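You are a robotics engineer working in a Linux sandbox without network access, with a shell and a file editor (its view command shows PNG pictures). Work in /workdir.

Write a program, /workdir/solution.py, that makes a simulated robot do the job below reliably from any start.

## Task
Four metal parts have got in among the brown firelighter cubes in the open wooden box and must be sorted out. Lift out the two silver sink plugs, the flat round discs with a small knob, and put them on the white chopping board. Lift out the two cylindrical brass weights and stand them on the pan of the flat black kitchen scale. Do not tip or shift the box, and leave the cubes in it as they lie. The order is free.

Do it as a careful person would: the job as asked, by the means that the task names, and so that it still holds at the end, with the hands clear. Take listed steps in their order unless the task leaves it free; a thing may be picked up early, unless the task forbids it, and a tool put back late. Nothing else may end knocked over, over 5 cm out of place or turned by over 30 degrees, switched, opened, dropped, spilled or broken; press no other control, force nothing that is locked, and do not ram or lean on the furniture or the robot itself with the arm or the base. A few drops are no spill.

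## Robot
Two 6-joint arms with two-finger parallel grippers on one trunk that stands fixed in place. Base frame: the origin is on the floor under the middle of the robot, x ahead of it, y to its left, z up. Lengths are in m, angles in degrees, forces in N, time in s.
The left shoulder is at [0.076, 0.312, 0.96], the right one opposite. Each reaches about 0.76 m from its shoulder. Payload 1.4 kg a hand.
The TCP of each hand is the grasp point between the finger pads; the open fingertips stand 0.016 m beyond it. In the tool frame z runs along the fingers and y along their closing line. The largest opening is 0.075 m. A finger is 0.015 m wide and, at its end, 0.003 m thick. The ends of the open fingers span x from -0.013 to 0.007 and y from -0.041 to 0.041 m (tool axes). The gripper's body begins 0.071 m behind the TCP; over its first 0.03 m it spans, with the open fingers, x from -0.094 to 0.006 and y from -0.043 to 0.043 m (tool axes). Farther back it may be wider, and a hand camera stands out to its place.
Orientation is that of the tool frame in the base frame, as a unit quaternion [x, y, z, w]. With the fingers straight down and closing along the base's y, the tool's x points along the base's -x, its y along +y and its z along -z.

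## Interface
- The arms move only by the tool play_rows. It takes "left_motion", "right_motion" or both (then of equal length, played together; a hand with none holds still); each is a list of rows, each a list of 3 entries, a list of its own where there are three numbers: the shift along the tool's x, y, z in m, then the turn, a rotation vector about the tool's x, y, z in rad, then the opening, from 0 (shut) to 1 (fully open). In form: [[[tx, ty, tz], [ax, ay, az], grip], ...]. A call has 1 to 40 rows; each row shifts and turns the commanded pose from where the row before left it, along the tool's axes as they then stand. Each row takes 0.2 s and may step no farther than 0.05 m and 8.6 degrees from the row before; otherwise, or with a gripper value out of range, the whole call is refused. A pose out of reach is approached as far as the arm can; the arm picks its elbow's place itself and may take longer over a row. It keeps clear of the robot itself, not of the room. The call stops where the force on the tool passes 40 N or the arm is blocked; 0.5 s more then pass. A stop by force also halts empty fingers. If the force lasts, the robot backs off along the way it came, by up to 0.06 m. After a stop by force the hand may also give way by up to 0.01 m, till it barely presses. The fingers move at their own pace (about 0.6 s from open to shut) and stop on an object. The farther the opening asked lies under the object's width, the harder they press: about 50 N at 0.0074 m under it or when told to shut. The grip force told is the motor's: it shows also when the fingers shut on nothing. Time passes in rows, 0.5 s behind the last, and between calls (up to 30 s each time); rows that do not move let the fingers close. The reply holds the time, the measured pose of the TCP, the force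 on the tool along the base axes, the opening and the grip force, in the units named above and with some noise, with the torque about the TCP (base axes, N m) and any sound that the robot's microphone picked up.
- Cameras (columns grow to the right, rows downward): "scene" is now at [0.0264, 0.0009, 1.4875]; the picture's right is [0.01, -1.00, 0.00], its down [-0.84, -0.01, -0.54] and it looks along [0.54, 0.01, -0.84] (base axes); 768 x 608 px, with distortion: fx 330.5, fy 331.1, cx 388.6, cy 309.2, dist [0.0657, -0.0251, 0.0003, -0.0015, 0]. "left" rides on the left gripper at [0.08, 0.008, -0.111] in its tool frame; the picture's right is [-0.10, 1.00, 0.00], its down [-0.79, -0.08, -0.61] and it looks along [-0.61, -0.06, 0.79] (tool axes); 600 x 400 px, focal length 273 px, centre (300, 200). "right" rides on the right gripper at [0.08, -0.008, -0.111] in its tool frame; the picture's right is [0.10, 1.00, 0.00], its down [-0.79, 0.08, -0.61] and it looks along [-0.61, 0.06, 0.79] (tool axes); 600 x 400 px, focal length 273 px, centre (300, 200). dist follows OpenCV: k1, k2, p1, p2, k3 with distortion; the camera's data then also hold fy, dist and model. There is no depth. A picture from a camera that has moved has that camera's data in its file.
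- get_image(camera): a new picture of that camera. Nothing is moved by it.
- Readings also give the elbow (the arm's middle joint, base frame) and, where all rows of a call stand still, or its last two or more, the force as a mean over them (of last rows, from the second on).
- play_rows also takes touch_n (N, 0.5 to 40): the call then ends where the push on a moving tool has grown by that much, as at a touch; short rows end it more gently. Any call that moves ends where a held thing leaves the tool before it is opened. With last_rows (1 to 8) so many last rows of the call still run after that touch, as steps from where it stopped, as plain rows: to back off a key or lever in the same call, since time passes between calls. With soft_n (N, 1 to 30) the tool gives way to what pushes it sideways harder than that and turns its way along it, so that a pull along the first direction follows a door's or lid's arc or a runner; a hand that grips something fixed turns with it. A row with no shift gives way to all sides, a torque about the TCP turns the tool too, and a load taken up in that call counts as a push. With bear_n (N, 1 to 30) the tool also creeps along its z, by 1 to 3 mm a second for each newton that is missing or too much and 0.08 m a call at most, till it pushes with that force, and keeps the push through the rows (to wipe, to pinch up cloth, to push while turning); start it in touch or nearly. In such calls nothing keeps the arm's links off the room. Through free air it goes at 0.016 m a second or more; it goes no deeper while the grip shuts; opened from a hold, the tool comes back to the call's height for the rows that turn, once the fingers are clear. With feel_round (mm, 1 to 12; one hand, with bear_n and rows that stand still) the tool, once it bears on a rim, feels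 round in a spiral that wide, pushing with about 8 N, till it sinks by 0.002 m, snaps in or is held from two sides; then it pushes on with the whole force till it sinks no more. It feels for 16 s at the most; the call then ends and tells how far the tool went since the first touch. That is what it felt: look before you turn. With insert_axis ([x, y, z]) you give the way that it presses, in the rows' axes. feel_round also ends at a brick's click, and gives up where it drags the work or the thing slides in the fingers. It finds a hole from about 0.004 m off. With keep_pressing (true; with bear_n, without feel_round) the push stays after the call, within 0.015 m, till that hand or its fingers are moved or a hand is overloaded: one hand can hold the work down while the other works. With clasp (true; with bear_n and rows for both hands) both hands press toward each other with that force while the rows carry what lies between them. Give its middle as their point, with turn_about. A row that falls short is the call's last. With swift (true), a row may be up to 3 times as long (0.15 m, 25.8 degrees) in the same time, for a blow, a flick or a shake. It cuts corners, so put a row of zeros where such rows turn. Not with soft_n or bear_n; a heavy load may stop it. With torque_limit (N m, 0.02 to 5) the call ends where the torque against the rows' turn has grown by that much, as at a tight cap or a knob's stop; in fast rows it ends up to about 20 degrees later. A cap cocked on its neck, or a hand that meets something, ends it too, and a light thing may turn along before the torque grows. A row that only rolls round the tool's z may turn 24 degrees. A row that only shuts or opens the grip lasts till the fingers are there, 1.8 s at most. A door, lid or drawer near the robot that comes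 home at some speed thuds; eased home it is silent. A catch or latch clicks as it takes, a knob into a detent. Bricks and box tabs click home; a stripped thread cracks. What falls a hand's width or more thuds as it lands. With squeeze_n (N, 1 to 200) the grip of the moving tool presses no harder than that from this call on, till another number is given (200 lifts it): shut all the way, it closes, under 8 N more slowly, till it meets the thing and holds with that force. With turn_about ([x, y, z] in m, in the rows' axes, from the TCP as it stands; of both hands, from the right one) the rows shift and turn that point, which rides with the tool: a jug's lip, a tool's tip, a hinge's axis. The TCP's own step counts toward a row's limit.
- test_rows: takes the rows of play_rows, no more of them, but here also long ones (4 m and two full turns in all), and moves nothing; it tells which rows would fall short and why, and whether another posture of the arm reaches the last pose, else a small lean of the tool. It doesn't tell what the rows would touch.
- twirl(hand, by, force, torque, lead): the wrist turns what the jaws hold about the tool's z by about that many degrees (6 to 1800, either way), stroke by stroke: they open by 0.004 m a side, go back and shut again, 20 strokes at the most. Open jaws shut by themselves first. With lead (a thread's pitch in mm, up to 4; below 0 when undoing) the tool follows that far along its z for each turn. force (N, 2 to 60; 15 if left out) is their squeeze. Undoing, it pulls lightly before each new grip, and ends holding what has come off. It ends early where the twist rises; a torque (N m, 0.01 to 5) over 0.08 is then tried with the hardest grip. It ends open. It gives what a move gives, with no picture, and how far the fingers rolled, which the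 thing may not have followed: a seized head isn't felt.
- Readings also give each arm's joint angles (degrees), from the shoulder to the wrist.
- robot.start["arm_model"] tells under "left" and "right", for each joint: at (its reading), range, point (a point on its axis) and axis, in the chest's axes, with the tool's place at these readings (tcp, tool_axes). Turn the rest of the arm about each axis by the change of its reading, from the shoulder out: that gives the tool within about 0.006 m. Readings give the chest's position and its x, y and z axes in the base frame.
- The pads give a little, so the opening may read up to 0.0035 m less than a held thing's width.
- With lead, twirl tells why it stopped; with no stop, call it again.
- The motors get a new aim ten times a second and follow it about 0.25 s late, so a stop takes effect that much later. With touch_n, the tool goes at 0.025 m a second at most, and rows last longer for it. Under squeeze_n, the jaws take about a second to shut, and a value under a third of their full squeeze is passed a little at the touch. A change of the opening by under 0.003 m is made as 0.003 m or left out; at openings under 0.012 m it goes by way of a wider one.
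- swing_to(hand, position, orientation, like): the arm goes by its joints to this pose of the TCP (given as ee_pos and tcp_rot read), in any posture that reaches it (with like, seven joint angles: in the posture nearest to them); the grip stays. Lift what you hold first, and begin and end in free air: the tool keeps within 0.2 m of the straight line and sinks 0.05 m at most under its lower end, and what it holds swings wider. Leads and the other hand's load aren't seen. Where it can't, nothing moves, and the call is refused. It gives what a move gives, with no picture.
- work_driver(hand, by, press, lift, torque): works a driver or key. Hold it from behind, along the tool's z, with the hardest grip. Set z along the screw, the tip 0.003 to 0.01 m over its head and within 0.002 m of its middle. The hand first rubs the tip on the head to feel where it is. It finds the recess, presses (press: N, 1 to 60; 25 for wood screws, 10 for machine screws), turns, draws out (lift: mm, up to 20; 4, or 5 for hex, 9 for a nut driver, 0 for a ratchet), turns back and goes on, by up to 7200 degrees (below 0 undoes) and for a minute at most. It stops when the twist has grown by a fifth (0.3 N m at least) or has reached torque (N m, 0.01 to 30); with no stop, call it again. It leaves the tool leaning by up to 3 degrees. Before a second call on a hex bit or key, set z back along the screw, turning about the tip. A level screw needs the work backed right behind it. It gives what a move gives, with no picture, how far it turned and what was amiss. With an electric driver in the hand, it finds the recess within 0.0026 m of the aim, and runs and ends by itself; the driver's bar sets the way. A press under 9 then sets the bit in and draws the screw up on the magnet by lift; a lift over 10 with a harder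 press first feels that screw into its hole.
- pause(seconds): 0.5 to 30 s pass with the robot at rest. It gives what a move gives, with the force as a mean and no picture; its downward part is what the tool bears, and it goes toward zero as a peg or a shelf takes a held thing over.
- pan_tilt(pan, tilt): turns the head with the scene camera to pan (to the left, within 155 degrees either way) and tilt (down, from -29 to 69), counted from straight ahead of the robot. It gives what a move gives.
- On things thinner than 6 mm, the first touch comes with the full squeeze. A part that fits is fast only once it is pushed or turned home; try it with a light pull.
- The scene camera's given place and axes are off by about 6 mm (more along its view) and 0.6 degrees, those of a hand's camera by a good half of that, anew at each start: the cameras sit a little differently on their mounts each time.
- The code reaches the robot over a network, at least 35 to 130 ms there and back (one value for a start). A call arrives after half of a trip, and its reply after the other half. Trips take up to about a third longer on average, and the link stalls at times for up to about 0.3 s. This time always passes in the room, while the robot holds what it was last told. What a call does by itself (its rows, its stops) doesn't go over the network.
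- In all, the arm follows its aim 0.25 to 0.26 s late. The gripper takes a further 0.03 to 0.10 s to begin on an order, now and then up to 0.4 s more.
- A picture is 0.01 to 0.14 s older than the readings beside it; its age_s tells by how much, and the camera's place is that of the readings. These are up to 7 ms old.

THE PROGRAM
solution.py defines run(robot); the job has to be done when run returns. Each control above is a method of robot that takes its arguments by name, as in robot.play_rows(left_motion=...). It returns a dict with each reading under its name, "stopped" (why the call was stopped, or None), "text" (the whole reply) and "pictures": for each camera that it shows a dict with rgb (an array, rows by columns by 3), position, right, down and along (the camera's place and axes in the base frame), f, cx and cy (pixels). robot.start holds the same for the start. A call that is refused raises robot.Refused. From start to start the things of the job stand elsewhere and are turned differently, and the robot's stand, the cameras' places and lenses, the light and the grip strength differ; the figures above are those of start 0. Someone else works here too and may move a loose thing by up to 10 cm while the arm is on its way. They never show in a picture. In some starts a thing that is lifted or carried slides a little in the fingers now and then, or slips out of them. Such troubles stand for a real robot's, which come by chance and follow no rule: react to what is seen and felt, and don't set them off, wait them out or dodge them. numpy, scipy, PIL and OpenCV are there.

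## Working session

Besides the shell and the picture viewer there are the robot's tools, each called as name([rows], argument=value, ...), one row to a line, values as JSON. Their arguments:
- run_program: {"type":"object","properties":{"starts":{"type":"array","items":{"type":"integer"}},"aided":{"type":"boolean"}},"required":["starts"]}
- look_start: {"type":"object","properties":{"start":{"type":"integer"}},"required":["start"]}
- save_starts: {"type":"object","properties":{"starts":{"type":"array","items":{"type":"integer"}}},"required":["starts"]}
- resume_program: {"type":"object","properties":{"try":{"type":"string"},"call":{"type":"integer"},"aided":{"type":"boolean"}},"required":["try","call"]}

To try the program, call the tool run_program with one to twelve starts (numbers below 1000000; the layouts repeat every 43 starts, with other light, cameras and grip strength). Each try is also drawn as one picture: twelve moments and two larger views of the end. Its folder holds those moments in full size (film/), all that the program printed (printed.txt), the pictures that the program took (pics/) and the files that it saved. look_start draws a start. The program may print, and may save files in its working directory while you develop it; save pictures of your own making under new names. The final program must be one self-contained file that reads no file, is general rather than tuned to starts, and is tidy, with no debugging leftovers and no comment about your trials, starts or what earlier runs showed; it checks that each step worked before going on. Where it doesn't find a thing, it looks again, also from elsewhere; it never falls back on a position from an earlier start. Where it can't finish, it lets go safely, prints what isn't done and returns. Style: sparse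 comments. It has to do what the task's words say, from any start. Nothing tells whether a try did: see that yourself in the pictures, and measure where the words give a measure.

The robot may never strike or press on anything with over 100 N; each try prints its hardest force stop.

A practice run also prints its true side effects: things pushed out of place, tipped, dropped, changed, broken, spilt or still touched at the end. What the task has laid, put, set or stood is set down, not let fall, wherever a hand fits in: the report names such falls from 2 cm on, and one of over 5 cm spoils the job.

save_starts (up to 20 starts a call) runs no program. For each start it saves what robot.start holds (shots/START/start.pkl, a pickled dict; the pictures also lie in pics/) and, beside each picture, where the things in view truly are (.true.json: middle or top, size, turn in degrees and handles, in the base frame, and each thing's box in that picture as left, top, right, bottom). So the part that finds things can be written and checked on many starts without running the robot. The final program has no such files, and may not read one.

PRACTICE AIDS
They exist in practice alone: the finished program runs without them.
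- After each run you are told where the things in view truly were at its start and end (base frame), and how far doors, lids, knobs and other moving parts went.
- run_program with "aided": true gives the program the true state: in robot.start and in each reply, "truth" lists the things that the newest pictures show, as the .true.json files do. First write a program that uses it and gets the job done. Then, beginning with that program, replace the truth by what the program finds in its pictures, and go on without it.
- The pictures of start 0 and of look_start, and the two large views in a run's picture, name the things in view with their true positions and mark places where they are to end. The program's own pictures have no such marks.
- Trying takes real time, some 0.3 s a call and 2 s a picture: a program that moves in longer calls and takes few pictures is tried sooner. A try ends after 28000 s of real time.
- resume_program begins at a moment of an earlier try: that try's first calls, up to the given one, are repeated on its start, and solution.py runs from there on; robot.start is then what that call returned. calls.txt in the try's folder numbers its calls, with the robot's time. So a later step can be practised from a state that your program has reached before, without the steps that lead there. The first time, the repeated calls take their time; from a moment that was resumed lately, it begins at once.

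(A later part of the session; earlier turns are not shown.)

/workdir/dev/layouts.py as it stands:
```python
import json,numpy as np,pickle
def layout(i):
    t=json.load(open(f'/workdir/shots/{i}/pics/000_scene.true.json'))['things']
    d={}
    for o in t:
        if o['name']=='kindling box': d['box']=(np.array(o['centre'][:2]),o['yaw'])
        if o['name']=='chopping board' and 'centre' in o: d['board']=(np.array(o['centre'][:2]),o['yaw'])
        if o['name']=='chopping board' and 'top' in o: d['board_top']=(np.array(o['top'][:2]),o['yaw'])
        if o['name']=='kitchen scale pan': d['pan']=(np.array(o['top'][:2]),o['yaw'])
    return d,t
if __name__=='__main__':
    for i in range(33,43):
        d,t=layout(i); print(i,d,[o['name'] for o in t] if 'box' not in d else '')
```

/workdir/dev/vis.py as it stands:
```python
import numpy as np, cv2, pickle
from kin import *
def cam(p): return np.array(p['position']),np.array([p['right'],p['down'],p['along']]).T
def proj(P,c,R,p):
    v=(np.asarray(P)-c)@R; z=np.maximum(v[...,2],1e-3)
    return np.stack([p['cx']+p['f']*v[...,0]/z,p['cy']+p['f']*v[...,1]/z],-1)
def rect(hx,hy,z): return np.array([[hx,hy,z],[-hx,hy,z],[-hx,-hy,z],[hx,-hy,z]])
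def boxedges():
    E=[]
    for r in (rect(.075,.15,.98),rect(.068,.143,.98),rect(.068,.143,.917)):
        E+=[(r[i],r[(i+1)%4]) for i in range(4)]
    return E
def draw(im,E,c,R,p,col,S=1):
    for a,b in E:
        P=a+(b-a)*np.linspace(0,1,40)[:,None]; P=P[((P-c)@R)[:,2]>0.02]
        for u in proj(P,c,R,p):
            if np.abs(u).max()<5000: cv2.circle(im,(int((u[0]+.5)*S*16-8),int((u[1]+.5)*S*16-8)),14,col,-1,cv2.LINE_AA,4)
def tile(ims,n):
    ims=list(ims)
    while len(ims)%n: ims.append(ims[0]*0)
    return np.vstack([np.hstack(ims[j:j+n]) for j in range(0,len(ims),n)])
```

```bash
cd /workdir/src; cat c_parts.py d_arm.py
```

```text
# ---------------------------------------------------------------- fingers and parts

FINGER_OUTLINE = np.array([[7.5, 41.2, 11], [7.5, 42, 1], [7.5, 44.3, -9], [7.5, 50, -25.5], [7.5, 59, -45.7],
                           [0.5, 37.5, 13], [-5.5, 37.5, 10], [-11, 37.5, 5.8], [-26, 37.5, -15]]) / 1000
FINGER_HULL = np.array([[7, -3, 20], [7, 8, 20], [-12, -3, 20], [-12, 8, 20],
                        [8, 36, -60], [8, -3, -60], [-80, -4, -60], [-80, 36, -60]]) / 1000
HAND_FOCAL, HAND_CENTRE, WIDEST = 272.9, np.array([300.0, 200.0]), 0.075


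def hand_pixels(hand, points):
    eye, axes = camera_mount(hand)
    v = (points - eye) @ axes
    return HAND_CENTRE + HAND_FOCAL * v[..., :2] / np.maximum(v[..., 2:], 1e-3)


def free_of_fingers(hand, width):
    free = np.zeros((400, 600), np.float32)
    free[2:275, 2:-2] = 1
    for s in (-1, 1):
        u = hand_pixels(hand, (FINGER_HULL + [0, width / 2, 0]) * [1, s, 1])
        cv2.fillConvexPoly(free, cv2.convexHull(u.round().astype(np.int32)), 0)
    return free


def fit_mount(hand, views):
    """How far the camera sits from its given place, from the outline of the open fingers."""
    slopes = []
    for view in views:
        grey = np.sqrt(blur(view.rgb.mean(2), 0.8) + 5)
        slopes.append(np.dstack([cv2.Sobel(grey, -1, 1, 0), cv2.Sobel(grey, -1, 0, 1)]) / 8)
    pieces = []
    for s in (-1, 1):
        for i in (0, 1, 2, 3, 5, 6, 7):
            a, b = FINGER_OUTLINE[i:i + 2] * [1, s, 1]
            t = hand_pixels(hand, b) - hand_pixels(hand, a)
            n = max(3, int(np.linalg.norm(t) / 3))
            outward = unit(np.array([t[1], -t[0]])) * np.sign(t[1]) * s * (1 if i < 4 else -1)
            rises = [slope @ outward.astype(np.float32) for slope in slopes]
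            response = np.mean([np.tanh(np.maximum(r, -0.4 * r) / 0.8) for r in rises], 0)
            pieces.append((a + (b - a) * ((np.arange(n) + 0.5) / n)[:, None], response))
    shift = np.zeros(3)
    for span, n in (((0.009, 0.009, 0.024), 19), ((0.001, 0.001, 0.003), 9)):
        shifts = shift + grid(*[np.linspace(-a, a, n) for a in span]) @ camera_mount(hand)[1].T
        value = sum(sample(r, hand_pixels(hand, p - shifts[:, None])).sum(1) for p, r in pieces)
        shift = shifts[value.argmax()]
    print("mount", hand, (shift * 1000).round(1), round(value.max() / sum(len(p) for p, _ in pieces), 2))  # DEV
    return shift


def in_sight(box, eye, points, margin=0.0):
    """Whether the box's walls leave the points open to the eye."""
    eye, points = box.local(eye), box.local(points)
    rise = np.maximum(eye[..., 2:] - points[..., 2:], 1e-6)
    at_rim = points + (eye - points) * np.clip((RIM - points[..., 2:]) / rise, 0, 1)
    inside = outside(points, BOX) < 0
    clear = np.all([outside(points + (at_rim - points) * t, BOX) > margin for t in (0.33, 0.67, 1)], 0)
    return np.where(inside, outside(at_rim, BOX - WALL) < -margin, clear)


def outline_of(kind):
    """Edge points of an upright part: offsets toward the eye, sideways and up, then their directions."""
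    rows = []

    def ring(radius, z, first, last, n):
        for a in np.linspace(first, last, n) * DEG:
            rows.append([radius * np.cos(a), radius * np.sin(a), z, -np.sin(a), np.cos(a), 0])

    def flanks(radius, low, high, n):
        rows.extend([0, s * radius, z, 0, 0, 1] for s in (-1, 1) for z in np.linspace(low, high, n))

    if kind is PLUG:
        ring(0.0335, 0.0035, -90, 90, 15)
        ring(0.0335, 0.006, 102, 258, 13)
    else:
        ring(kind.radius, 0.0005, -70, 70, 7)
        flanks(kind.radius, 0.003, kind.shoulder - 0.002, 6)
        ring(kind.radius - 0.0005, kind.shoulder - 0.0005, -100, 100, 9)
    ring(kind.knob - 0.0003, kind.knob_low + 0.002, -90, 90, 8)
    ring(kind.knob - 0.0005, kind.height - 0.0015, 90, 270, 8)
    return np.array(rows)


def edge_tensor(view):
    if view.tensor is None:
        colour = np.log(blur(view.rgb, 0.9) + 14)
        gx, gy = (cv2.Sobel(colour, -1, *d) / 8 for d in ((1, 0), (0, 1)))
        view.tensor = blur(np.dstack([(gx * gx).sum(2), (gx * gy).sum(2), (gy * gy).sum(2)]), 0.7)
    return view.tensor


def evidence(view, box, kind, feet):
    """Summed edge agreement for a part standing at each place, and the weight of what shows."""
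    shape = outline_of(kind)
    toward = unit((view.eye - feet) * [1, 1, 0])
    axes = np.stack([toward, np.cross(UP, toward), np.broadcast_to(UP, toward.shape)], 1)
    points = feet[:, None] + shape[:, :3] @ axes
    u, n = view.normals(points, shape[:, 3:] @ axes)
    xx, xy, yy = np.moveaxis(sample(edge_tensor(view), u), -1, 0)
    across = np.maximum(xx * n[..., 0] ** 2 + 2 * xy * n[..., 0] * n[..., 1] + yy * n[..., 1] ** 2, 0)
    across, along = np.sqrt(across), np.sqrt(np.maximum(xx + yy - across, 0))
    weight = sample(view.free, u) * in_sight(box, view.eye, points, 0.002) / len(shape)
    weight *= np.minimum(1, 0.2 / np.linalg.norm(view.eye - feet, axis=1))[:, None]
    return (weight * (across - along) / (across + along + 0.04)).sum(1), weight.sum(1)


def match(views, box, kind, feet):
    total, weight = np.sum([evidence(view, box, kind, feet) for view in views], 0)
    return total / (weight + 0.3)


# ---------------------------------------------------------------- arms

PAD = np.array([0.0, 0.0, 0.006])
AIRBORNE = RIM + 0.018


def hand_shape(hand, width):
    """Points on the gripper and its camera, in tool axes."""
    z = np.arange(0.016, -0.072, -0.004)
    thick = np.interp(-z, [-0.016, 0, 0.01, 0.025, 0.046, 0.06], [0.003, 0.0045, 0.007, 0.0125, 0.0215, 0.026])
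    top = np.interp(-z, [-0.016, -0.005, 0.015, 0.03, 0.06], [0.003, -0.012, -0.026, -0.043, -0.07])
    fingers = [np.c_[x + 0 * z, s * (width / 2 + y) + 0 * z, z]
               for s in (-1, 1) for x, y in ((0.007, 0), (0.007, thick), (top, 0.002))]
    eye, axes = camera_mount(hand)
    body = grid([0.006, -0.094], np.linspace(-0.05, 0.05, 5), [-0.071, -0.101])
    stalk = grid(np.arange(-0.01, 0.08, 0.008), eye[1] + np.array([-0.008, 0.008]), [-0.107, -0.125])
    side = np.array([-0.0145, 0, 0.0145])
    return np.vstack(fingers + [body, stalk, eye + (grid(side, side, side[::2]) - [0, 0, 0.012]) @ axes.T])


def placed(pose, points):
    return pose[0][..., None, :] + points @ np.swapaxes(pose[1], -1, -2)


class Arm:
    """One arm. Poses are true ones; the gap to the readings is learnt from views of the box."""

    PRIOR = np.array([1.6 * DEG] * 6 + [1.0 * DEG] * 3 + [0.006] * 3 + [0.007] * 3)
    DRIFT = np.array([0.0] * 6 + [0.2 * DEG] * 3 + [0.001] * 3 + [0.0] * 3)

    def __init__(self, robot, hand):
        self.robot, self.hand = robot, hand
        self.errors, self.spread = np.zeros(15), np.diag(self.PRIOR**2)
        self.camera_shift, self.finger_views = np.zeros(3), []
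        self.grip, self.load, self.held = 1.0, np.zeros((0, 3)), None
        self.take_in(robot.start)
        self.command, self.lag = self.q, np.zeros(6)

    def take_in(self, reply):
        axes = Rotation.from_quat(reply[self.hand + "_tcp_rot"]).as_matrix()
        self.q = inverse(self.hand, np.array(reply[self.hand + "_ee_pos"]), axes)
        self.width = reply[self.hand + "_width"]

    def pose_at(self, q, errors=None):
        e = self.errors if errors is None else errors
        p, R = forward(self.hand, q + e[:6])
        true = R @ rot(e[6:9])
        return p + R @ e[9:12] + e[12:] - true @ self.camera_shift, true

    def joints_for(self, pose):
        e = self.errors
        R = pose[1] @ rot(e[6:9]).T
        p = pose[0] + pose[1] @ self.camera_shift - R @ e[9:12] - e[12:]
        return inverse(self.hand, p, R) - e[:6]

    def true_joints(self, pose):
        return inverse(self.hand, pose[0] - self.errors[12:], pose[1])

    def spare(self, pose):
        """How far the nearest joint, as read or in truth, is from its limit."""
        q = np.stack([self.joints_for(pose), self.true_joints(pose)])
        return np.minimum(q - LOWEST, HIGHEST - q).min((0, -1))

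    @property
    def pose(self):
        return self.pose_at(self.q)

    def shape(self):
        return np.vstack([hand_shape(self.hand, self.width), self.load])

    def run_rows(self, rows):
        for first in range(0, len(rows), 40):
            reply = self.robot.play_rows(**{self.hand + "_motion": rows[first:first + 40]})
            self.take_in(reply)
            if reply["stopped"]:
                self.command = self.q + self.lag
                raise Trouble(f"the {self.hand} arm stopped: {reply['stopped']}")
            if self.held and abs(self.width - self.held) > 0.004:
                raise Trouble("the part has slipped")

    def unseen(self, q):
        """Joint motion that the readings hide; it is large near full stretch and follows slowly."""
        true = self.true_joints(self.pose_at(q))
        bend = min(q[2], true[2]) - FORE_BEND
        return np.r_[true - q, np.sqrt(bend**2 + 0.35) - bend]

    def steer(self, way, step):
        """Leads the arm through joint readings, allowing for its lag."""
        rows, unseen = [], self.unseen(self.q)
        for q in way:
            command = q + self.lag
            command[2] = max(command[2], FORE_BEND + 4 * DEG)
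            (p0, R0), (p1, R1) = forward(self.hand, self.command), forward(self.hand, command)
            turn, before, unseen = rotvec(R0.T @ R1), unseen, self.unseen(q)
            n = 1 + int(max(np.linalg.norm(p1 - p0) / step, np.linalg.norm(turn) / (7 * DEG),
                            np.abs(unseen - before).max() / (0.8 * DEG)))
            rows += [[((R0 @ rot(turn * i / n)).T @ (p1 - p0) / n).tolist(), (turn / n).tolist(), self.grip]
                     for i in range(n)]
            self.command = command
        self.run_rows(rows)

    def step_to(self, pose, step=0.008):
        """One move; what the arm misses it by is made up in the next."""
        q = self.joints_for(pose)
        self.steer([q], step)
        self.lag = np.clip(self.lag + q - self.q, -5 * DEG, 5 * DEG)
        STEPS.append((self.hand, q, self.command, self.q, self.pose[0] - pose[0], self.held))  # DEV
        return self.pose[0] - pose[0]

    @property
    def push(self):
        """How far the command lies below the hand."""
        return forward(self.hand, self.q)[0][2] - forward(self.hand, self.command)[0][2]

    def travel(self, pose, step=0.04):
        """Goes by the joints, with everything kept above the box."""
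        start, end, shape = self.q, self.joints_for(pose), self.shape()
        n = 1 + int(max(np.abs(end - start).max() / (6 * DEG), np.linalg.norm(pose[0] - self.pose[0]) / step))
        way = [start + (end - start) * i / n for i in range(1, n + 1)]
        for q in way[:-1]:
            while placed(self.pose_at(q), shape)[:, 2].min() < AIRBORNE:
                q[1] -= 0.3 * DEG
        self.lag = np.array([0, -0.5, -0.5, 0, 0, 0]) * DEG * (2 if self.held else 1)
        self.steer(way, 0.045)

    def set_width(self, width):
        self.grip = min(1.0, width / WIDEST)
        self.run_rows([[[0, 0, 0], [0, 0, 0], self.grip]])

    def unfold(self):
        p, R = self.pose
        self.steer([self.joints_for((np.array([p[0] - 0.03, p[1], max(p[2], AIRBORNE + 0.03)]), R @ ry(-0.4)))], 0.03)
        self.park()

    def park(self):
        heading = 30 * DEG * SIDE[self.hand]
        self.travel((arm_base(self.hand) + rz(heading) @ [0.26, 0, 0.16], tool(heading, 45 * DEG)))

    def snap(self):
        """A picture, posed as well as is known, and the joint angles that go with it."""
        view = View(self.robot.get_image(camera=self.hand)["pictures"][self.hand])
        view.free = free_of_fingers(self.hand, self.width)
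        eye, axes = camera_mount(self.hand)
        R = view.axes @ axes.T
        q = inverse(self.hand, view.eye - R @ eye, R)
        if self.width > WIDEST - 0.001 and len(self.finger_views) < 4:
            self.finger_views.append(view)
            self.camera_shift = fit_mount(self.hand, self.finger_views)
        self.pose_view(view, q)
        return view, q

    def pose_view(self, view, q):
        (p, R), (eye, axes) = self.pose_at(q), camera_mount(self.hand)
        view.eye, view.axes = p + R @ (eye + self.camera_shift), R @ axes

    def look(self, box):
        """Takes a picture of the box and learns from it; None if the box does not fit."""
        view, q = self.snap()
        p, R = self.pose_at(q)
        J = np.array([np.r_[rotvec(R1 @ R.T), p1 - p] / 1e-5
                      for p1, R1 in (self.pose_at(q, self.errors + 1e-5 * e) for e in np.eye(15))]).T
        spread = self.spread + np.diag(self.DRIFT**2)
        expected = J @ spread @ J.T
        fits = [fit_box(view, box, p, expected, (10, 6, 4, 3, 3))]
        if fits[0][2] < 0.85:
            for turn in likely_turns(view, box, 3):
                start = np.r_[turn, (view.eye - p) - rot(turn) @ (view.eye - p)]
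                fits.append(fit_box(view, box, p, expected, (14, 10, 6, 4, 3, 3), start))
        x, information, share, count = max(fits, key=lambda fit: fit[3])
        surprise = np.sqrt(x @ np.linalg.solve(expected, x))
        print("look", self.hand, len(fits), round(share, 2), count, round(surprise, 1), (x[:3] / DEG).round(1), (x[3:] * 1000).round(1))  # DEV
        LOG.append(dict(hand=self.hand, q=q, view=view, box=box, share=share, width=self.width))  # DEV
        if share < 0.6 or count < 40 or surprise > 9:
            return None
        gain = spread @ J.T @ np.linalg.inv(expected)
        left_over = np.linalg.inv(information + np.linalg.inv(expected))
        self.errors = self.errors + gain @ x
        self.spread = spread - gain @ (expected - left_over) @ gain.T
        self.pose_view(view, q)
        return view

    def lookout(self, box, points, weights, turn=0):
        """The pose from which the camera best sees the points and the box, and how well it sees each."""
        rng = np.random.default_rng(turn)
        free = cv2.erode(free_of_fingers(self.hand, WIDEST), np.ones((31, 31), np.uint8))
        shape, base, (eye, _) = hand_shape(self.hand, WIDEST), arm_base(self.hand), camera_mount(self.hand)
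        outline = grid([-1, 0, 1], [-1, -0.5, 0, 0.5, 1])
        outline = outline[np.abs(outline).max(1) == 1] * BOX
        rim = box.world(np.c_[outline, np.full(len(outline), RIM)])
        middle = weights @ points / weights.sum()
        bearing = np.arctan2(*(middle - base)[1::-1])
        swing, back, z, yaw, tilt, roll = rng.uniform([-25, 0.0, 1.03, -45, 10, -105],
                                                      [25, 0.28, 1.19, 45, 75, 105], (20000, 6)).T
        radius = min(np.linalg.norm((middle - base)[:2]), 0.7) - back
        p = base + rz(bearing + swing * DEG)[:, :, 0] * radius[:, None] + (z - base[2])[:, None] * UP
        R = tool(bearing + (swing + yaw) * DEG, tilt * DEG, roll * DEG)
        fine = (self.spare((p, R)) > 0) & (self.joints_for((p, R))[:, 2] > 45 * DEG)
        fine[fine] = placed((p[fine], R[fine]), shape[::3])[..., 2].min(1) > AIRBORNE + 0.025
        p, R, roll = p[fine], R[fine], roll[fine]
        shown = sample(free, hand_pixels(self.hand, (np.vstack([points, rim]) - p[:, None]) @ R))
        eyes = (p + R @ eye)[:, None]
        near = np.minimum(1, 0.19 / np.linalg.norm(eyes - points, axis=2))
        sight = shown[:, :len(points)] * in_sight(box, eyes, points) * near
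        framed = np.minimum(shown[:, len(points):].mean(1), 0.85)
        k = np.argmax(sight @ weights / weights.sum() + 0.8 * framed - np.abs(roll) / 500)
        return (p[k], R[k]), sight[k]
```

```bash
cd /workdir/src; cat e_plan.py f_job.py z_dev.py
```

```text
# ---------------------------------------------------------------- planning

TILTS = np.arange(14, 70, 2) * DEG
RISES = np.array([0, 3, 7, 13, 21, 31, 43, 55, 67, 79, 91, 103, 115, 127, 139]) / 1000
JAW_ROOM = 0.013
RELAY_COST = 3.0


@dataclass
class Way:
    """Poses from a part's standing place up into free air."""
    arm: Arm
    grip: tuple
    foot: np.ndarray
    tilt: float
    poses: list
    cost: float
    gap: float


def part_shape(kind):
    """The middle of a part's foot, then points round its body."""
    turns = np.arange(12) * 30 * DEG
    rings = [np.c_[kind.radius * np.cos(turns), kind.radius * np.sin(turns), np.full(12, z)]
             for z in (0.0, kind.shoulder)]
    return np.vstack([np.zeros(3)] + rings)


def in_hand(kind, grip, tilt):
    return (part_shape(kind) - grip[0] * UP) @ tool(0 * tilt, tilt) + PAD


def above(side, top):
    """Distance from a prism, given the distances from its side and its top."""
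    return np.hypot(np.maximum(side, 0), np.maximum(top, 0)) + np.minimum(np.maximum(side, top), 0)


class Scene:
    def __init__(self):
        self.box = self.board = self.scale = None
        self.parts = [Part(kind) for kind in (PLUG, PLUG, HEAVY, LIGHT)]
        self.vacated = []

    def ground(self, point):
        for frame, half, top in ((self.box, BOX, FLOOR), (self.scale, SCALE, SCALE_TOP), (self.board, BOARD, BOARD_TOP)):
            if outside(frame.local(point), half) < 0:
                return top
        return COUNTER

    def clearance(self, points, low, moving):
        """Least gap to the surroundings; points marked low may come near what the part stands on."""
        z, from_box = points[..., 2], outside(self.box.local(points), BOX - WALL / 2)
        gap = above(np.abs(from_box) - WALL / 2, z - RIM)
        for part in self.parts:
            if part is not moving and part.foot is not None:
                r = np.hypot(points[..., 0] - part.foot[0], points[..., 1] - part.foot[1])
                for radius, top in ((part.kind.radius, part.kind.shoulder), (part.kind.knob, part.kind.height)):
                    gap = np.minimum(gap, above(r - radius, z - part.foot[2] - top))
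        points, z = points[..., ~low, :], z[..., ~low]
        grounds = [z - COUNTER, above(from_box[..., ~low], z - CUBE_TOP),
                   above(outside(self.scale.local(points), SCALE), z - SCALE_TOP - 0.002),
                   above(outside(self.board.local(points), BOARD), z - BOARD_TOP)]
        return np.minimum(gap.min(-1), np.min(grounds, (0, -1)))

    def goal_spots(self, kind):
        """Places to set a part down, with costs that favour the middle but leave room for a second."""
        if kind.goal == "scale":
            xy = grid(*[[-0.044, -0.03, -0.015, 0, 0.015, 0.03, 0.044]] * 2)
            xy = xy[np.abs(xy).max(1) > 0.025]
            cost = (np.abs(xy) > 0.04).sum(1) * 0.6
            return self.scale.world(np.c_[xy, np.full(len(xy), SCALE_TOP)] + PAN_MIDDLE), cost
        xy = grid([-0.078, -0.055, 0, 0.055, 0.078], [-0.128, -0.105, -0.055, 0, 0.055, 0.105, 0.128])
        cost = (np.abs(xy) > BOARD - 0.06).sum(1) * 1.2
        return self.board.world(np.c_[xy, np.full(len(xy), BOARD_TOP)]), cost

    def at_goal(self, part):
        if part.foot is None:
            return False
        if part.kind.goal == "scale":
            return outside(self.scale.local(part.foot) - PAN_MIDDLE, PAN) < -part.kind.radius
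        return outside(self.board.local(part.foot), BOARD) < -part.kind.radius

    def resting_spots(self, part):
        """Free places near the box where one arm can leave a part for the other."""
        corners = grid([-1, 1], [-1, 1], [0])
        things = ((self.box, BOX), (self.board, BOARD), (self.scale, SCALE))
        hull = cv2.convexHull(np.vstack([f.world(corners * np.r_[half, 0])[:, :2] for f, half in things]).astype(np.float32))
        margin, spots = part.kind.radius + 0.015, []
        for spot in self.box.world(grid(np.arange(-0.24, 0.25, 0.03), np.arange(-0.33, 0.34, 0.03), [0])):
            from_box, from_board, from_scale = (outside(f.local(spot), half) for f, half in things)
            on_pan = outside(self.scale.local(spot) - PAN_MIDDLE, PAN) < -part.kind.radius
            on_counter = cv2.pointPolygonTest(hull, tuple(spot[:2]), True) > margin - 0.015
            if margin < from_box < 0.16 and (on_pan or from_board < -margin
                                             or on_counter and min(from_board, from_scale) > margin):
                spots.append(np.r_[spot[:2], self.ground(spot)])
        return np.array(spots + [foot for foot, kind in self.vacated if kind.radius >= part.kind.radius]).reshape(-1, 3)

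    def ways(self, arm, part, grip, spots, costs=0.0, gripped_at=None, per_spot=False):
        """For each tilt, the cheapest way between free air and the part standing on one of the spots."""
        k, swerve, tilt = grid(np.arange(len(spots)), np.arange(-48, 49, 8) * DEG, TILTS).T
        k = k.astype(int)
        offset = spots[k] - arm_base(arm.hand)
        heading = np.arctan2(offset[:, 1], offset[:, 0]) + swerve
        load = in_hand(part.kind, grip, tilt if gripped_at is None else np.full(len(k), gripped_at))
        hanging = (load - PAD) @ np.swapaxes(tool(heading, tilt), 1, 2)
        pad = spots[k] - np.c_[hanging[:, 0, :2], hanging[..., 2].min(1)]
        hand = hand_shape(arm.hand, grip[1] + JAW_ROOM)
        low = np.r_[(hand[:, 2] > -0.022), np.ones(load.shape[1], bool)]

        def pose_of(pad, heading, tilt):
            R = tool(heading, tilt)
            return pad - R @ PAD, R

        def points_of(pose, rows):
            return np.concatenate([placed(pose, hand), placed(pose, load[rows])], 1)

        def price(gap):
            return np.where(gap > 0.0015, (np.maximum(0.011 - gap, 0) / 0.003) ** 2, np.inf)

        spare = arm.spare(pose_of(pad, heading, tilt))
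        cost = (np.broadcast_to(costs, len(spots))[k] + 0.5 * (swerve / (40 * DEG)) ** 2 + 0.5 * (tilt / (60 * DEG)) ** 2
                + np.maximum(1 - spare / (12 * DEG), 0) ** 2)
        rows = np.flatnonzero(spare > 0)
        rough = cost[rows] + np.concatenate([[]] + [
            price(self.clearance(points_of(pose_of(pad[r], heading[r], tilt[r]), r), low, part))
            for r in np.array_split(rows, len(rows) // 1000 + 1)])
        rows = rows[np.argsort(rough)[:np.isfinite(rough).sum()]]
        if not len(rows):
            return []
        group = tilt + 2 * k * per_spot
        rows = np.concatenate([rows[group[rows] == g][:2 if per_spot else 10] for g in np.unique(group[rows])])
        slope, rows = np.tile([0, 0.3, 0.7], len(rows)), np.repeat(rows, 3)

        tilts, gap, steps = tilt[rows], np.full(len(rows), np.inf), []
        rising, length = np.ones(len(rows), bool), np.zeros(len(rows), int)
        for rise in RISES:
            at = pad[rows] + rise * (UP - slope[:, None] * rz(heading[rows])[:, :, 0])
            while True:
                pose = pose_of(at, heading[rows], tilts)
                short = rising & (arm.spare(pose) < 0)
                if not np.any(short & (tilts < 80 * DEG)):
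                    break
                tilts = tilts + short * DEG
            points = points_of(pose, rows)
            gap[rising] = np.minimum(gap[rising], self.clearance(points[rising], low, part))
            gap[short] = 0
            length += rising
            rising &= ~short & (points[..., 2].min(1) < AIRBORNE)
            steps.append(pose)
        total = cost[rows] + price(gap * ~rising) + 0.3 * slope + 0.5 * ((tilts - tilt[rows]) / (20 * DEG)) ** 2
        best = {}
        for i in np.argsort(-total):
            if np.isfinite(total[i]):
                poses = [(p[i], R[i]) for p, R in steps[:length[i]]]
                best[group[rows[i]]] = Way(arm, grip, spots[k[rows[i]]], tilt[rows[i]], poses, total[i], gap[i])
        return list(best.values())

    def plan(self, arms, part):
        """The cheapest way to move a part toward its goal: cost, pick, and the spots to take it to."""
        kind, goal, best = part.kind, self.goal_spots(part.kind), (np.inf, None, None)
        picks, puts = {arm: [] for arm in arms}, {arm: [] for arm in arms}
        for grip in kind.grips:
            if grip[2] < best[0]:
                for arm in arms:
                    picks[arm] += self.ways(arm, part, grip, part.foot[None])
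                    puts[arm] += self.ways(arm, part, grip, *goal)
                    cost, pick = best_pair(kind, picks[arm], puts[arm])
                    best = min(best, (cost, pick, None), key=first)
        spots = self.resting_spots(part)
        for giver, taker in (arms, arms[::-1]):
            if best[0] > RELAY_COST + 2 and picks[giver] and puts[taker] and len(spots):
                leaves, takes = ([way for grip in kind.grips for way in self.ways(arm, part, grip, spots, per_spot=True)]
                                 for arm in (giver, taker))
                for spot in spots:
                    there, back = ([way for way in ways if np.array_equal(way.foot, spot)] for ways in (leaves, takes))
                    cost, pick = best_pair(kind, picks[giver], there)
                    cost += RELAY_COST + best_pair(kind, back, puts[taker])[0] + 5 * max(0, outside(self.box.local(spot), BOX))
                    best = min(best, (cost, pick, spot), key=first)
        return best


def first(items):
    return items[0]


def lean_cost(kind, gripped_at, put):
    lean = abs(put.tilt - gripped_at) / kind.slack
    return 2.5 * lean**2 if lean < 1.35 else np.inf


def best_pair(kind, picks, puts):
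    pairs = [(pick.cost + put.cost + pick.grip[2] + lean_cost(kind, pick.tilt, put), pick)
             for pick in picks for put in puts if pick.grip == put.grip]
    return min(pairs, key=first, default=(np.inf, None))


# ---------------------------------------------------------------- the job

HEAD_SPREAD = np.diag([0.6 * DEG] * 3 + [0.007] * 3) ** 2
HEAD_AIMS = ((-3, 48), (-20, 45), (15, 45), (0, 35), (0, 62))
FOUND = 0.18


class Job:
    def __init__(self, robot):
        self.robot, self.scene = robot, Scene()
        self.arms = [Arm(robot, hand) for hand in SIDE]
        self.head_error = None

    def head_view(self):
        view = View(self.robot.get_image(camera="scene")["pictures"]["scene"])
        if self.head_error is None:
            error = find_box(view, HEAD_SPREAD)[1]
            if error is None:
                return view
            self.head_error = error.reshape(2, 3) @ view.axes
        turn, shift = self.head_error @ view.axes.T
        view.axes, view.eye = rot(turn) @ view.axes, view.eye + shift
        LOG.append(dict(hand="scene", view=view, box=self.scene.box, parts=[(p.kind.name, p.foot) for p in self.scene.parts]))  # DEV
        return view

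    def find_things(self):
        scene = self.scene
        for pan, tilt in HEAD_AIMS:
            self.robot.pan_tilt(pan=pan, tilt=tilt)
            view = self.head_view()
            found = find_box(view, HEAD_SPREAD * 1e-4)[0], find_board(view), find_scale(view)
            if all(found):
                scene.box, scene.board, scene.scale = found
                return
        raise Trouble("the box, the board and the scale were not all found")

    def floor_points(self, step):
        xs, ys = (np.arange(-round(h / step), round(h / step) + 1) * step for h in BOX - WALL - 0.012)
        return self.scene.box.world(grid(xs, ys, [FLOOR]))

    def survey(self, arm, points, count, turn=0):
        views, weights = [], np.ones(len(points))
        arm.set_width(WIDEST)
        for k in range(count + 2):
            pose, sight = arm.lookout(self.scene.box, points, weights, turn + k)
            arm.travel(pose)
            view = arm.look(self.scene.box)
            if view:
                views.append(view)
                weights *= 1 - 0.8 * sight
            if len(views) == count:
                break
        return views

    def refine(self, views, kind, foot, reach):
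        for step in (0.002, 0.0005):
            g = np.arange(-reach, reach + 1e-6, step)
            feet = foot + grid(g, g, [0])
            value = match(views, self.scene.box, kind, feet)
            foot, reach = feet[value.argmax()], 0.002
        return foot, value.max()

    def find_parts(self):
        scene, views = self.scene, []
        points = self.floor_points(0.04)
        for arm in self.arms:
            views += self.survey(arm, np.vstack([points, points + 0.025 * UP]), 3)
            arm.park()
        feet = self.floor_points(0.002)
        for part in scene.parts:
            value = match(views, scene.box, part.kind, feet)
            for other in scene.parts:
                if other.foot is not None:
                    value[np.linalg.norm(feet - other.foot, axis=1) < part.kind.radius + other.kind.radius - 0.004] = 0
            part.foot, value = self.refine(views, part.kind, feet[value.argmax()], 0.002)
            print("found", part.kind.name, (scene.box.local(part.foot)[:2] * 1000).round(1), round(value, 2))  # DEV

    def pick(self, part, planned):
        scene, arm, kind = self.scene, planned.arm, part.kind
        views = self.survey(arm, part.foot + part_shape(kind) + 0.005 * UP, 1, 10 + 3 * part.failures)
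        foot, value = self.refine(views, kind, part.foot, 0.012)
        print("inspect", kind.name, ((foot - part.foot) * 1000).round(1), round(value, 2))  # DEV
        part.foot = foot
        way = min(scene.ways(arm, part, planned.grip, foot[None]), key=lambda w: w.cost + abs(w.tilt - planned.tilt) / (4 * DEG))
        print("pick", arm.hand, round(way.tilt / DEG), round(way.gap * 1000, 1), len(way.poses))  # DEV
        arm.set_width(way.grip[1] + JAW_ROOM)
        arm.travel(way.poses[-1])
        arm.step_to(way.poses[-1])
        arm.step_to(way.poses[-1])
        arm.look(scene.box)
        for pose in way.poses[::-1]:
            miss = arm.step_to(pose)
            if arm.push > 0.025:
                raise Trouble("the hand is blocked")
        for _ in range(4):
            if np.abs(miss).max() < 0.0012:
                break
            miss = arm.step_to(way.poses[0])
        arm.set_width(0)
        print("grip", (miss * 1000).round(1), arm.width, ((arm.pose[0] - way.poses[0][0]) * 1000).round(1))  # DEV
        if abs(arm.width - way.grip[1] + 0.001) > 0.003:
            raise Trouble("the part is not in the fingers")
        arm.held, arm.load = arm.width, in_hand(kind, way.grip, way.tilt)
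        for pose in way.poses[1:] + way.poses[-1:]:
            arm.step_to(pose)
        if foot[2] == FLOOR:
            scene.vacated.append((foot, kind))
        LOG.append(dict(hand=arm.hand, view=arm.snap()[0], box=scene.box, width=arm.width, share=0, held=kind.name))  # DEV
        return way

    def put(self, part, picked, spot):
        scene, arm, kind = self.scene, picked.arm, part.kind
        spots = scene.goal_spots(kind) if spot is None else (spot[None], 0.0)
        way = min(scene.ways(arm, part, picked.grip, *spots, picked.tilt), key=lambda w: w.cost + lean_cost(kind, picked.tilt, w))
        print("put", arm.hand, round(way.tilt / DEG), round(way.gap * 1000, 1), len(way.poses), way.foot.round(3))  # DEV
        arm.travel(way.poses[-1], 0.03)
        arm.step_to(way.poses[-1])
        LOG.append(dict(hand=arm.hand, view=arm.snap()[0], box=scene.box, width=arm.width, share=0, held=kind.name))  # DEV
        self.head_view()  # DEV
        bottom, axes = way.poses[0]
        for pose in way.poses[::-1] + [(bottom - k * 0.003 * UP, axes) for k in range(1, 8)]:
            miss = arm.step_to(pose)
            if miss[2] > 0.0045 and pose[0][2] < bottom[2] + 0.015:
                break
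        print("touch", ((arm.pose[0] - bottom) * 1000).round(1), round(arm.push * 1000, 1))  # DEV
        arm.held, arm.load = None, np.zeros((0, 3))
        arm.set_width(way.grip[1] + JAW_ROOM)
        part.foot = way.foot
        for pose in way.poses[1:]:
            arm.step_to(pose)

    def sort(self):
        for arm in self.arms:
            arm.unfold()
        self.find_things()
        self.find_parts()
        for _ in range(10):
            waiting = [part for part in self.scene.parts if not self.scene.at_goal(part)]
            plans = [(*self.scene.plan(self.arms, part), part) for part in waiting]
            cost, way, spot, part = min(plans, key=first, default=(np.inf, None, None, None))
            if way is None:
                break
            self.put(part, self.pick(part, way), spot)
            way.arm.park()
            self.head_view()


def run(robot):
    Job(robot).sort()


LOG, STEPS = [], []
_run = run


def run(robot):
    import pickle, traceback
    try:
        _run(robot)
    except Exception:
        print(traceback.format_exc()[-700:])
    out = [dict(l, view=dict(rgb=l['view'].rgb.astype(np.uint8), eye=l['view'].eye, axes=l['view'].axes, f=l['view'].f, centre=l['view'].centre), box=l['box'] and (l['box'].origin, l['box'].yaw)) for l in LOG]
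    pickle.dump(dict(looks=out, steps=STEPS), open('log.pkl', 'wb'))
```

```bash
cd /workdir; cat dev/lib.py; cat dev/t22.py; cat dev/t21.py; cat dev/t20.py; ls runs; ls runs/015*; cat runs/015*/printed.txt
```

```text
import pickle,sys,glob,time,numpy as np
sys.path.insert(0,'/workdir/dev')
from vis import tile
np.set_printoptions(precision=3,suppress=True,linewidth=160)
LOG=[]
exec(''.join(open(f).read() for f in sorted(glob.glob('/workdir/src/[a-f]_*.py')) if 'job0' not in f))
def mkview(l):
    d=l['view']; v=View(dict(rgb=d['rgb'],position=d['eye'],right=d['axes'][:,0],down=d['axes'][:,1],along=d['axes'][:,2],f=272.9,cx=300,cy=200))
    v.free=free_of_fingers(l['hand'],l['width']); return v,Frame(*l['box'])
def dots(im,u,col):
    for p in u.reshape(-1,2):
        if np.abs(p).max()<3000: cv2.circle(im,(int(p[0]*16),int(p[1]*16)),10,col,-1,cv2.LINE_AA,4)
def save(ims,n,name='a'): cv2.imwrite(f'/workdir/v/{name}.png',tile(ims,n)[:,:,::-1])
from lib import *
S=pickle.load(open(f'/workdir/runs/{sys.argv[1]}/log.pkl','rb'))['steps']
np.set_printoptions(precision=1,suppress=True,linewidth=160)
for h,q,c,r,miss,held in S[int(sys.argv[2]):int(sys.argv[3])]:
    p=forward(h,r); print(h[0],'H' if held else ' ',round(p[0][2]*1000),'miss',miss*1000,'rot',rotvec(p[1]@forward(h,q)[1].T)/DEG,'cmd-read',(c-r)/DEG,'push',round((p[0][2]-forward(h,c)[0][2])*1000))
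from t20 import *
for i in map(int,sys.argv[1:]):
    s=scene(i); t0=time.time(); line=f'{i:2d}'
    for k,n in zip((1,0,2,3),('p2','p1','H','L')):
        p=s.parts[k]; line+=f' |{n}'
        for leg in range(2):
            c,pi,spot=s.plan(arms,p)
            if pi is None: line+=' ---'; break
            spots=s.goal_spots(p.kind) if spot is None else (spot[None],0)
            pu=min(s.ways(pi.arm,p,pi.grip,*spots,pi.tilt),key=lambda w:w.cost+lean_cost(p.kind,pi.tilt,w))
            line+=f' {pi.arm.hand[0]}{"K" if pi.grip[2] else ""}{c:.1f}({pi.tilt/DEG:.0f}/{pu.tilt/DEG:.0f} {pi.gap*1000:.0f}/{pu.gap*1000:.0f})'
            if p.foot[2]==FLOOR: s.vacated.append((p.foot,p.kind))
            p.foot=pu.foot
            if spot is None: break
            line+=str((s.box.local(spot)[:2]*100).round().astype(int))
    print(line,round(time.time()-t0,1),flush=True)
from lib import *
from layouts import layout
class Fake:
    start={h+k:v for h in SIDE for k,v in (('_tcp_rot',[0,1,0,0]),('_ee_pos',[.3,.3*SIDE[h],1.03]),('_width',.075))}
def scene(i):
    d,t=layout(i); a=d['pan'][1]*DEG; o=d['pan'][0]-rz(a)[:2,:2]@[-.19,.018]; s=Scene()
    s.box=Frame(o,a); s.scale=Frame(s.box.world(np.array([-.19,0,0])),a); s.board=Frame(d['board_top'][0],(d['board_top'][1]-3)*DEG)
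    for p,xy in zip(s.parts,((.02,-.098),(-.02,.098),(0,.03),(0,-.03))): p.foot=s.box.world(np.r_[xy,FLOOR])
    return s
arms=[Arm(Fake,h) for h in SIDE]
if __name__=='__main__':
  for i in map(int,sys.argv[1:]):
    s=scene(i); t0=time.time(); line=f'{i:2d}'
    for p,n in zip(s.parts,('p1','p2','H','L')):
        line+=f' |{n}'
        for a in arms:
            g=p.kind.grips[0]
            picks=s.ways(a,p,g,p.foot[None],np.zeros(1)); puts=s.ways(a,p,g,*s.goal_spots(p.kind))
            c,pi,pu=best_pair(p.kind,picks,puts)
            if np.isfinite(c): line+=f' {a.hand[0]}{c:.1f}({pi.tilt/DEG:.0f}/{pu.tilt/DEG:.0f} {pi.gap*1000:.0f}/{pu.gap*1000:.0f})'
            else: line+=f' {a.hand[0]}-{"P" if picks else ""}{"U" if puts else ""}'
    print(line,round(time.time()-t0,1),flush=True)
004_start0
005_start0
006_start0
007_start0
008_start0
009_start0
009_start22
009_start6
010_start22
011_start0
011_start25
011_start9
012_start0
013_start0
014_start0
014_start12
014_start18
014_start30
015_start31
calls.txt
film
film.png
log.pkl
pics
printed.txt
solution.py
look left 4 1.0 209 2.5 [0.5 6.2 0.9] [ -0.3   3.7 -11.9]
look left 1 0.97 192 1.9 [ 0.5  0.1 -0. ] [-0.5  2.2 -0.1]
look left 1 0.97 182 1.2 [ 0.1  0.1 -0.1] [1.8 2.  0.5]
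look right 1 0.99 228 1.5 [ 1.4  2.2 -2. ] [-1.5 -3.2  0.3]
look right 1 0.98 230 2.2 [0.2 0.  0.2] [-0.5  1.8  0.8]
look right 1 0.99 245 1.0 [-0.   0.2 -0. ] [-1.2 -0.2 -1.2]
found plug [-20.  98.] 0.36
found plug [ 19.5 -98. ] 0.32
found large weight [  0.  -29.5] 0.34
found small weight [-1.  30.5] 0.26
look left 1 0.95 165 2.3 [ 0.2 -0.4 -0. ] [3.8 1.1 0.6]
inspect small weight [ 0.5 -0.5  0. ] 0.28
pick left 40 11.7 11
look left 1 0.97 116 2.0 [-0.   0.1  0. ] [ 0.7 -2.2 -1.6]
grip [ 0.6 -0.6 -1.1] 0.023 [ 0.5 -0.7 -1.3]
put left 40 23.9 10 [0.65  0.151 0.928]
touch [ 1.6 -0.5 -0.8] -8.8
look left 1 0.97 176 1.3 [0.2 0.  0.1] [-0.2  1.1  0.7]
inspect plug [ 1.5 -0.5  0. ] 0.33
pick left 40 10.8 11
look left 1 0.96 67 0.4 [ 0.1 -0.  -0. ] [-0.   0.1 -0.3]
grip [ 0.  -0.1  0.4] 0.019 [ 0.  -0.5  2.2]
put left 40 11.4 11 [ 0.508 -0.12   0.919]
touch [-0.  -0.8  3.5] -1.0
look left 1 0.95 211 0.9 [-0.1  0.   0.2] [0.6 0.3 0.7]
inspect large weight [-1.  0.  0.] 0.26
pick left 40 11.0 11
look left 1 0.93 98 1.2 [ 0.2 -0.   0. ] [ 1.   0.6 -0.7]
grip [-0.4 -0.8  0.2] 0.0296 [ 0.1 -0.5 -0. ]
put left 42 16.9 10 [0.65  0.091 0.928]
touch [1.1 0.7 1.6] -19.7
look left 1 0.93 211 1.6 [-0.3  0.  -0. ] [-1.5 -1.1  0.3]
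inspect plug [0. 0. 0.] 0.32
pick left 24 11.2 11
look left 4 0.69 77 0.4 [ 0.  -0.  -0.1] [-0.3  0.1 -0.1]
grip [0.7 0.2 0.1] 0.0192 [0.8 0.2 0.5]
put left 24 10.9 11 [0.511 0.038 0.917]
touch [ 0.8 -0.4  0.6] 6.7
look right 1 0.97 217 1.3 [-0.2  0.  -0. ] [ 0.8 -2.   0.6]
inspect plug [-1.  3.  0.] 0.31
pick right 44 13.1 11
look right 1 0.88 65 1.9 [ 0.6 -0.3 -0.1] [0.5 2.5 1.3]
grip [0.2 0.6 0.1] 0.0197 [0.7 0.3 0.1]
put right 44 35.4 10 [ 0.614 -0.171  0.919]
touch [1.5 1.2 5.2] 0.1
```

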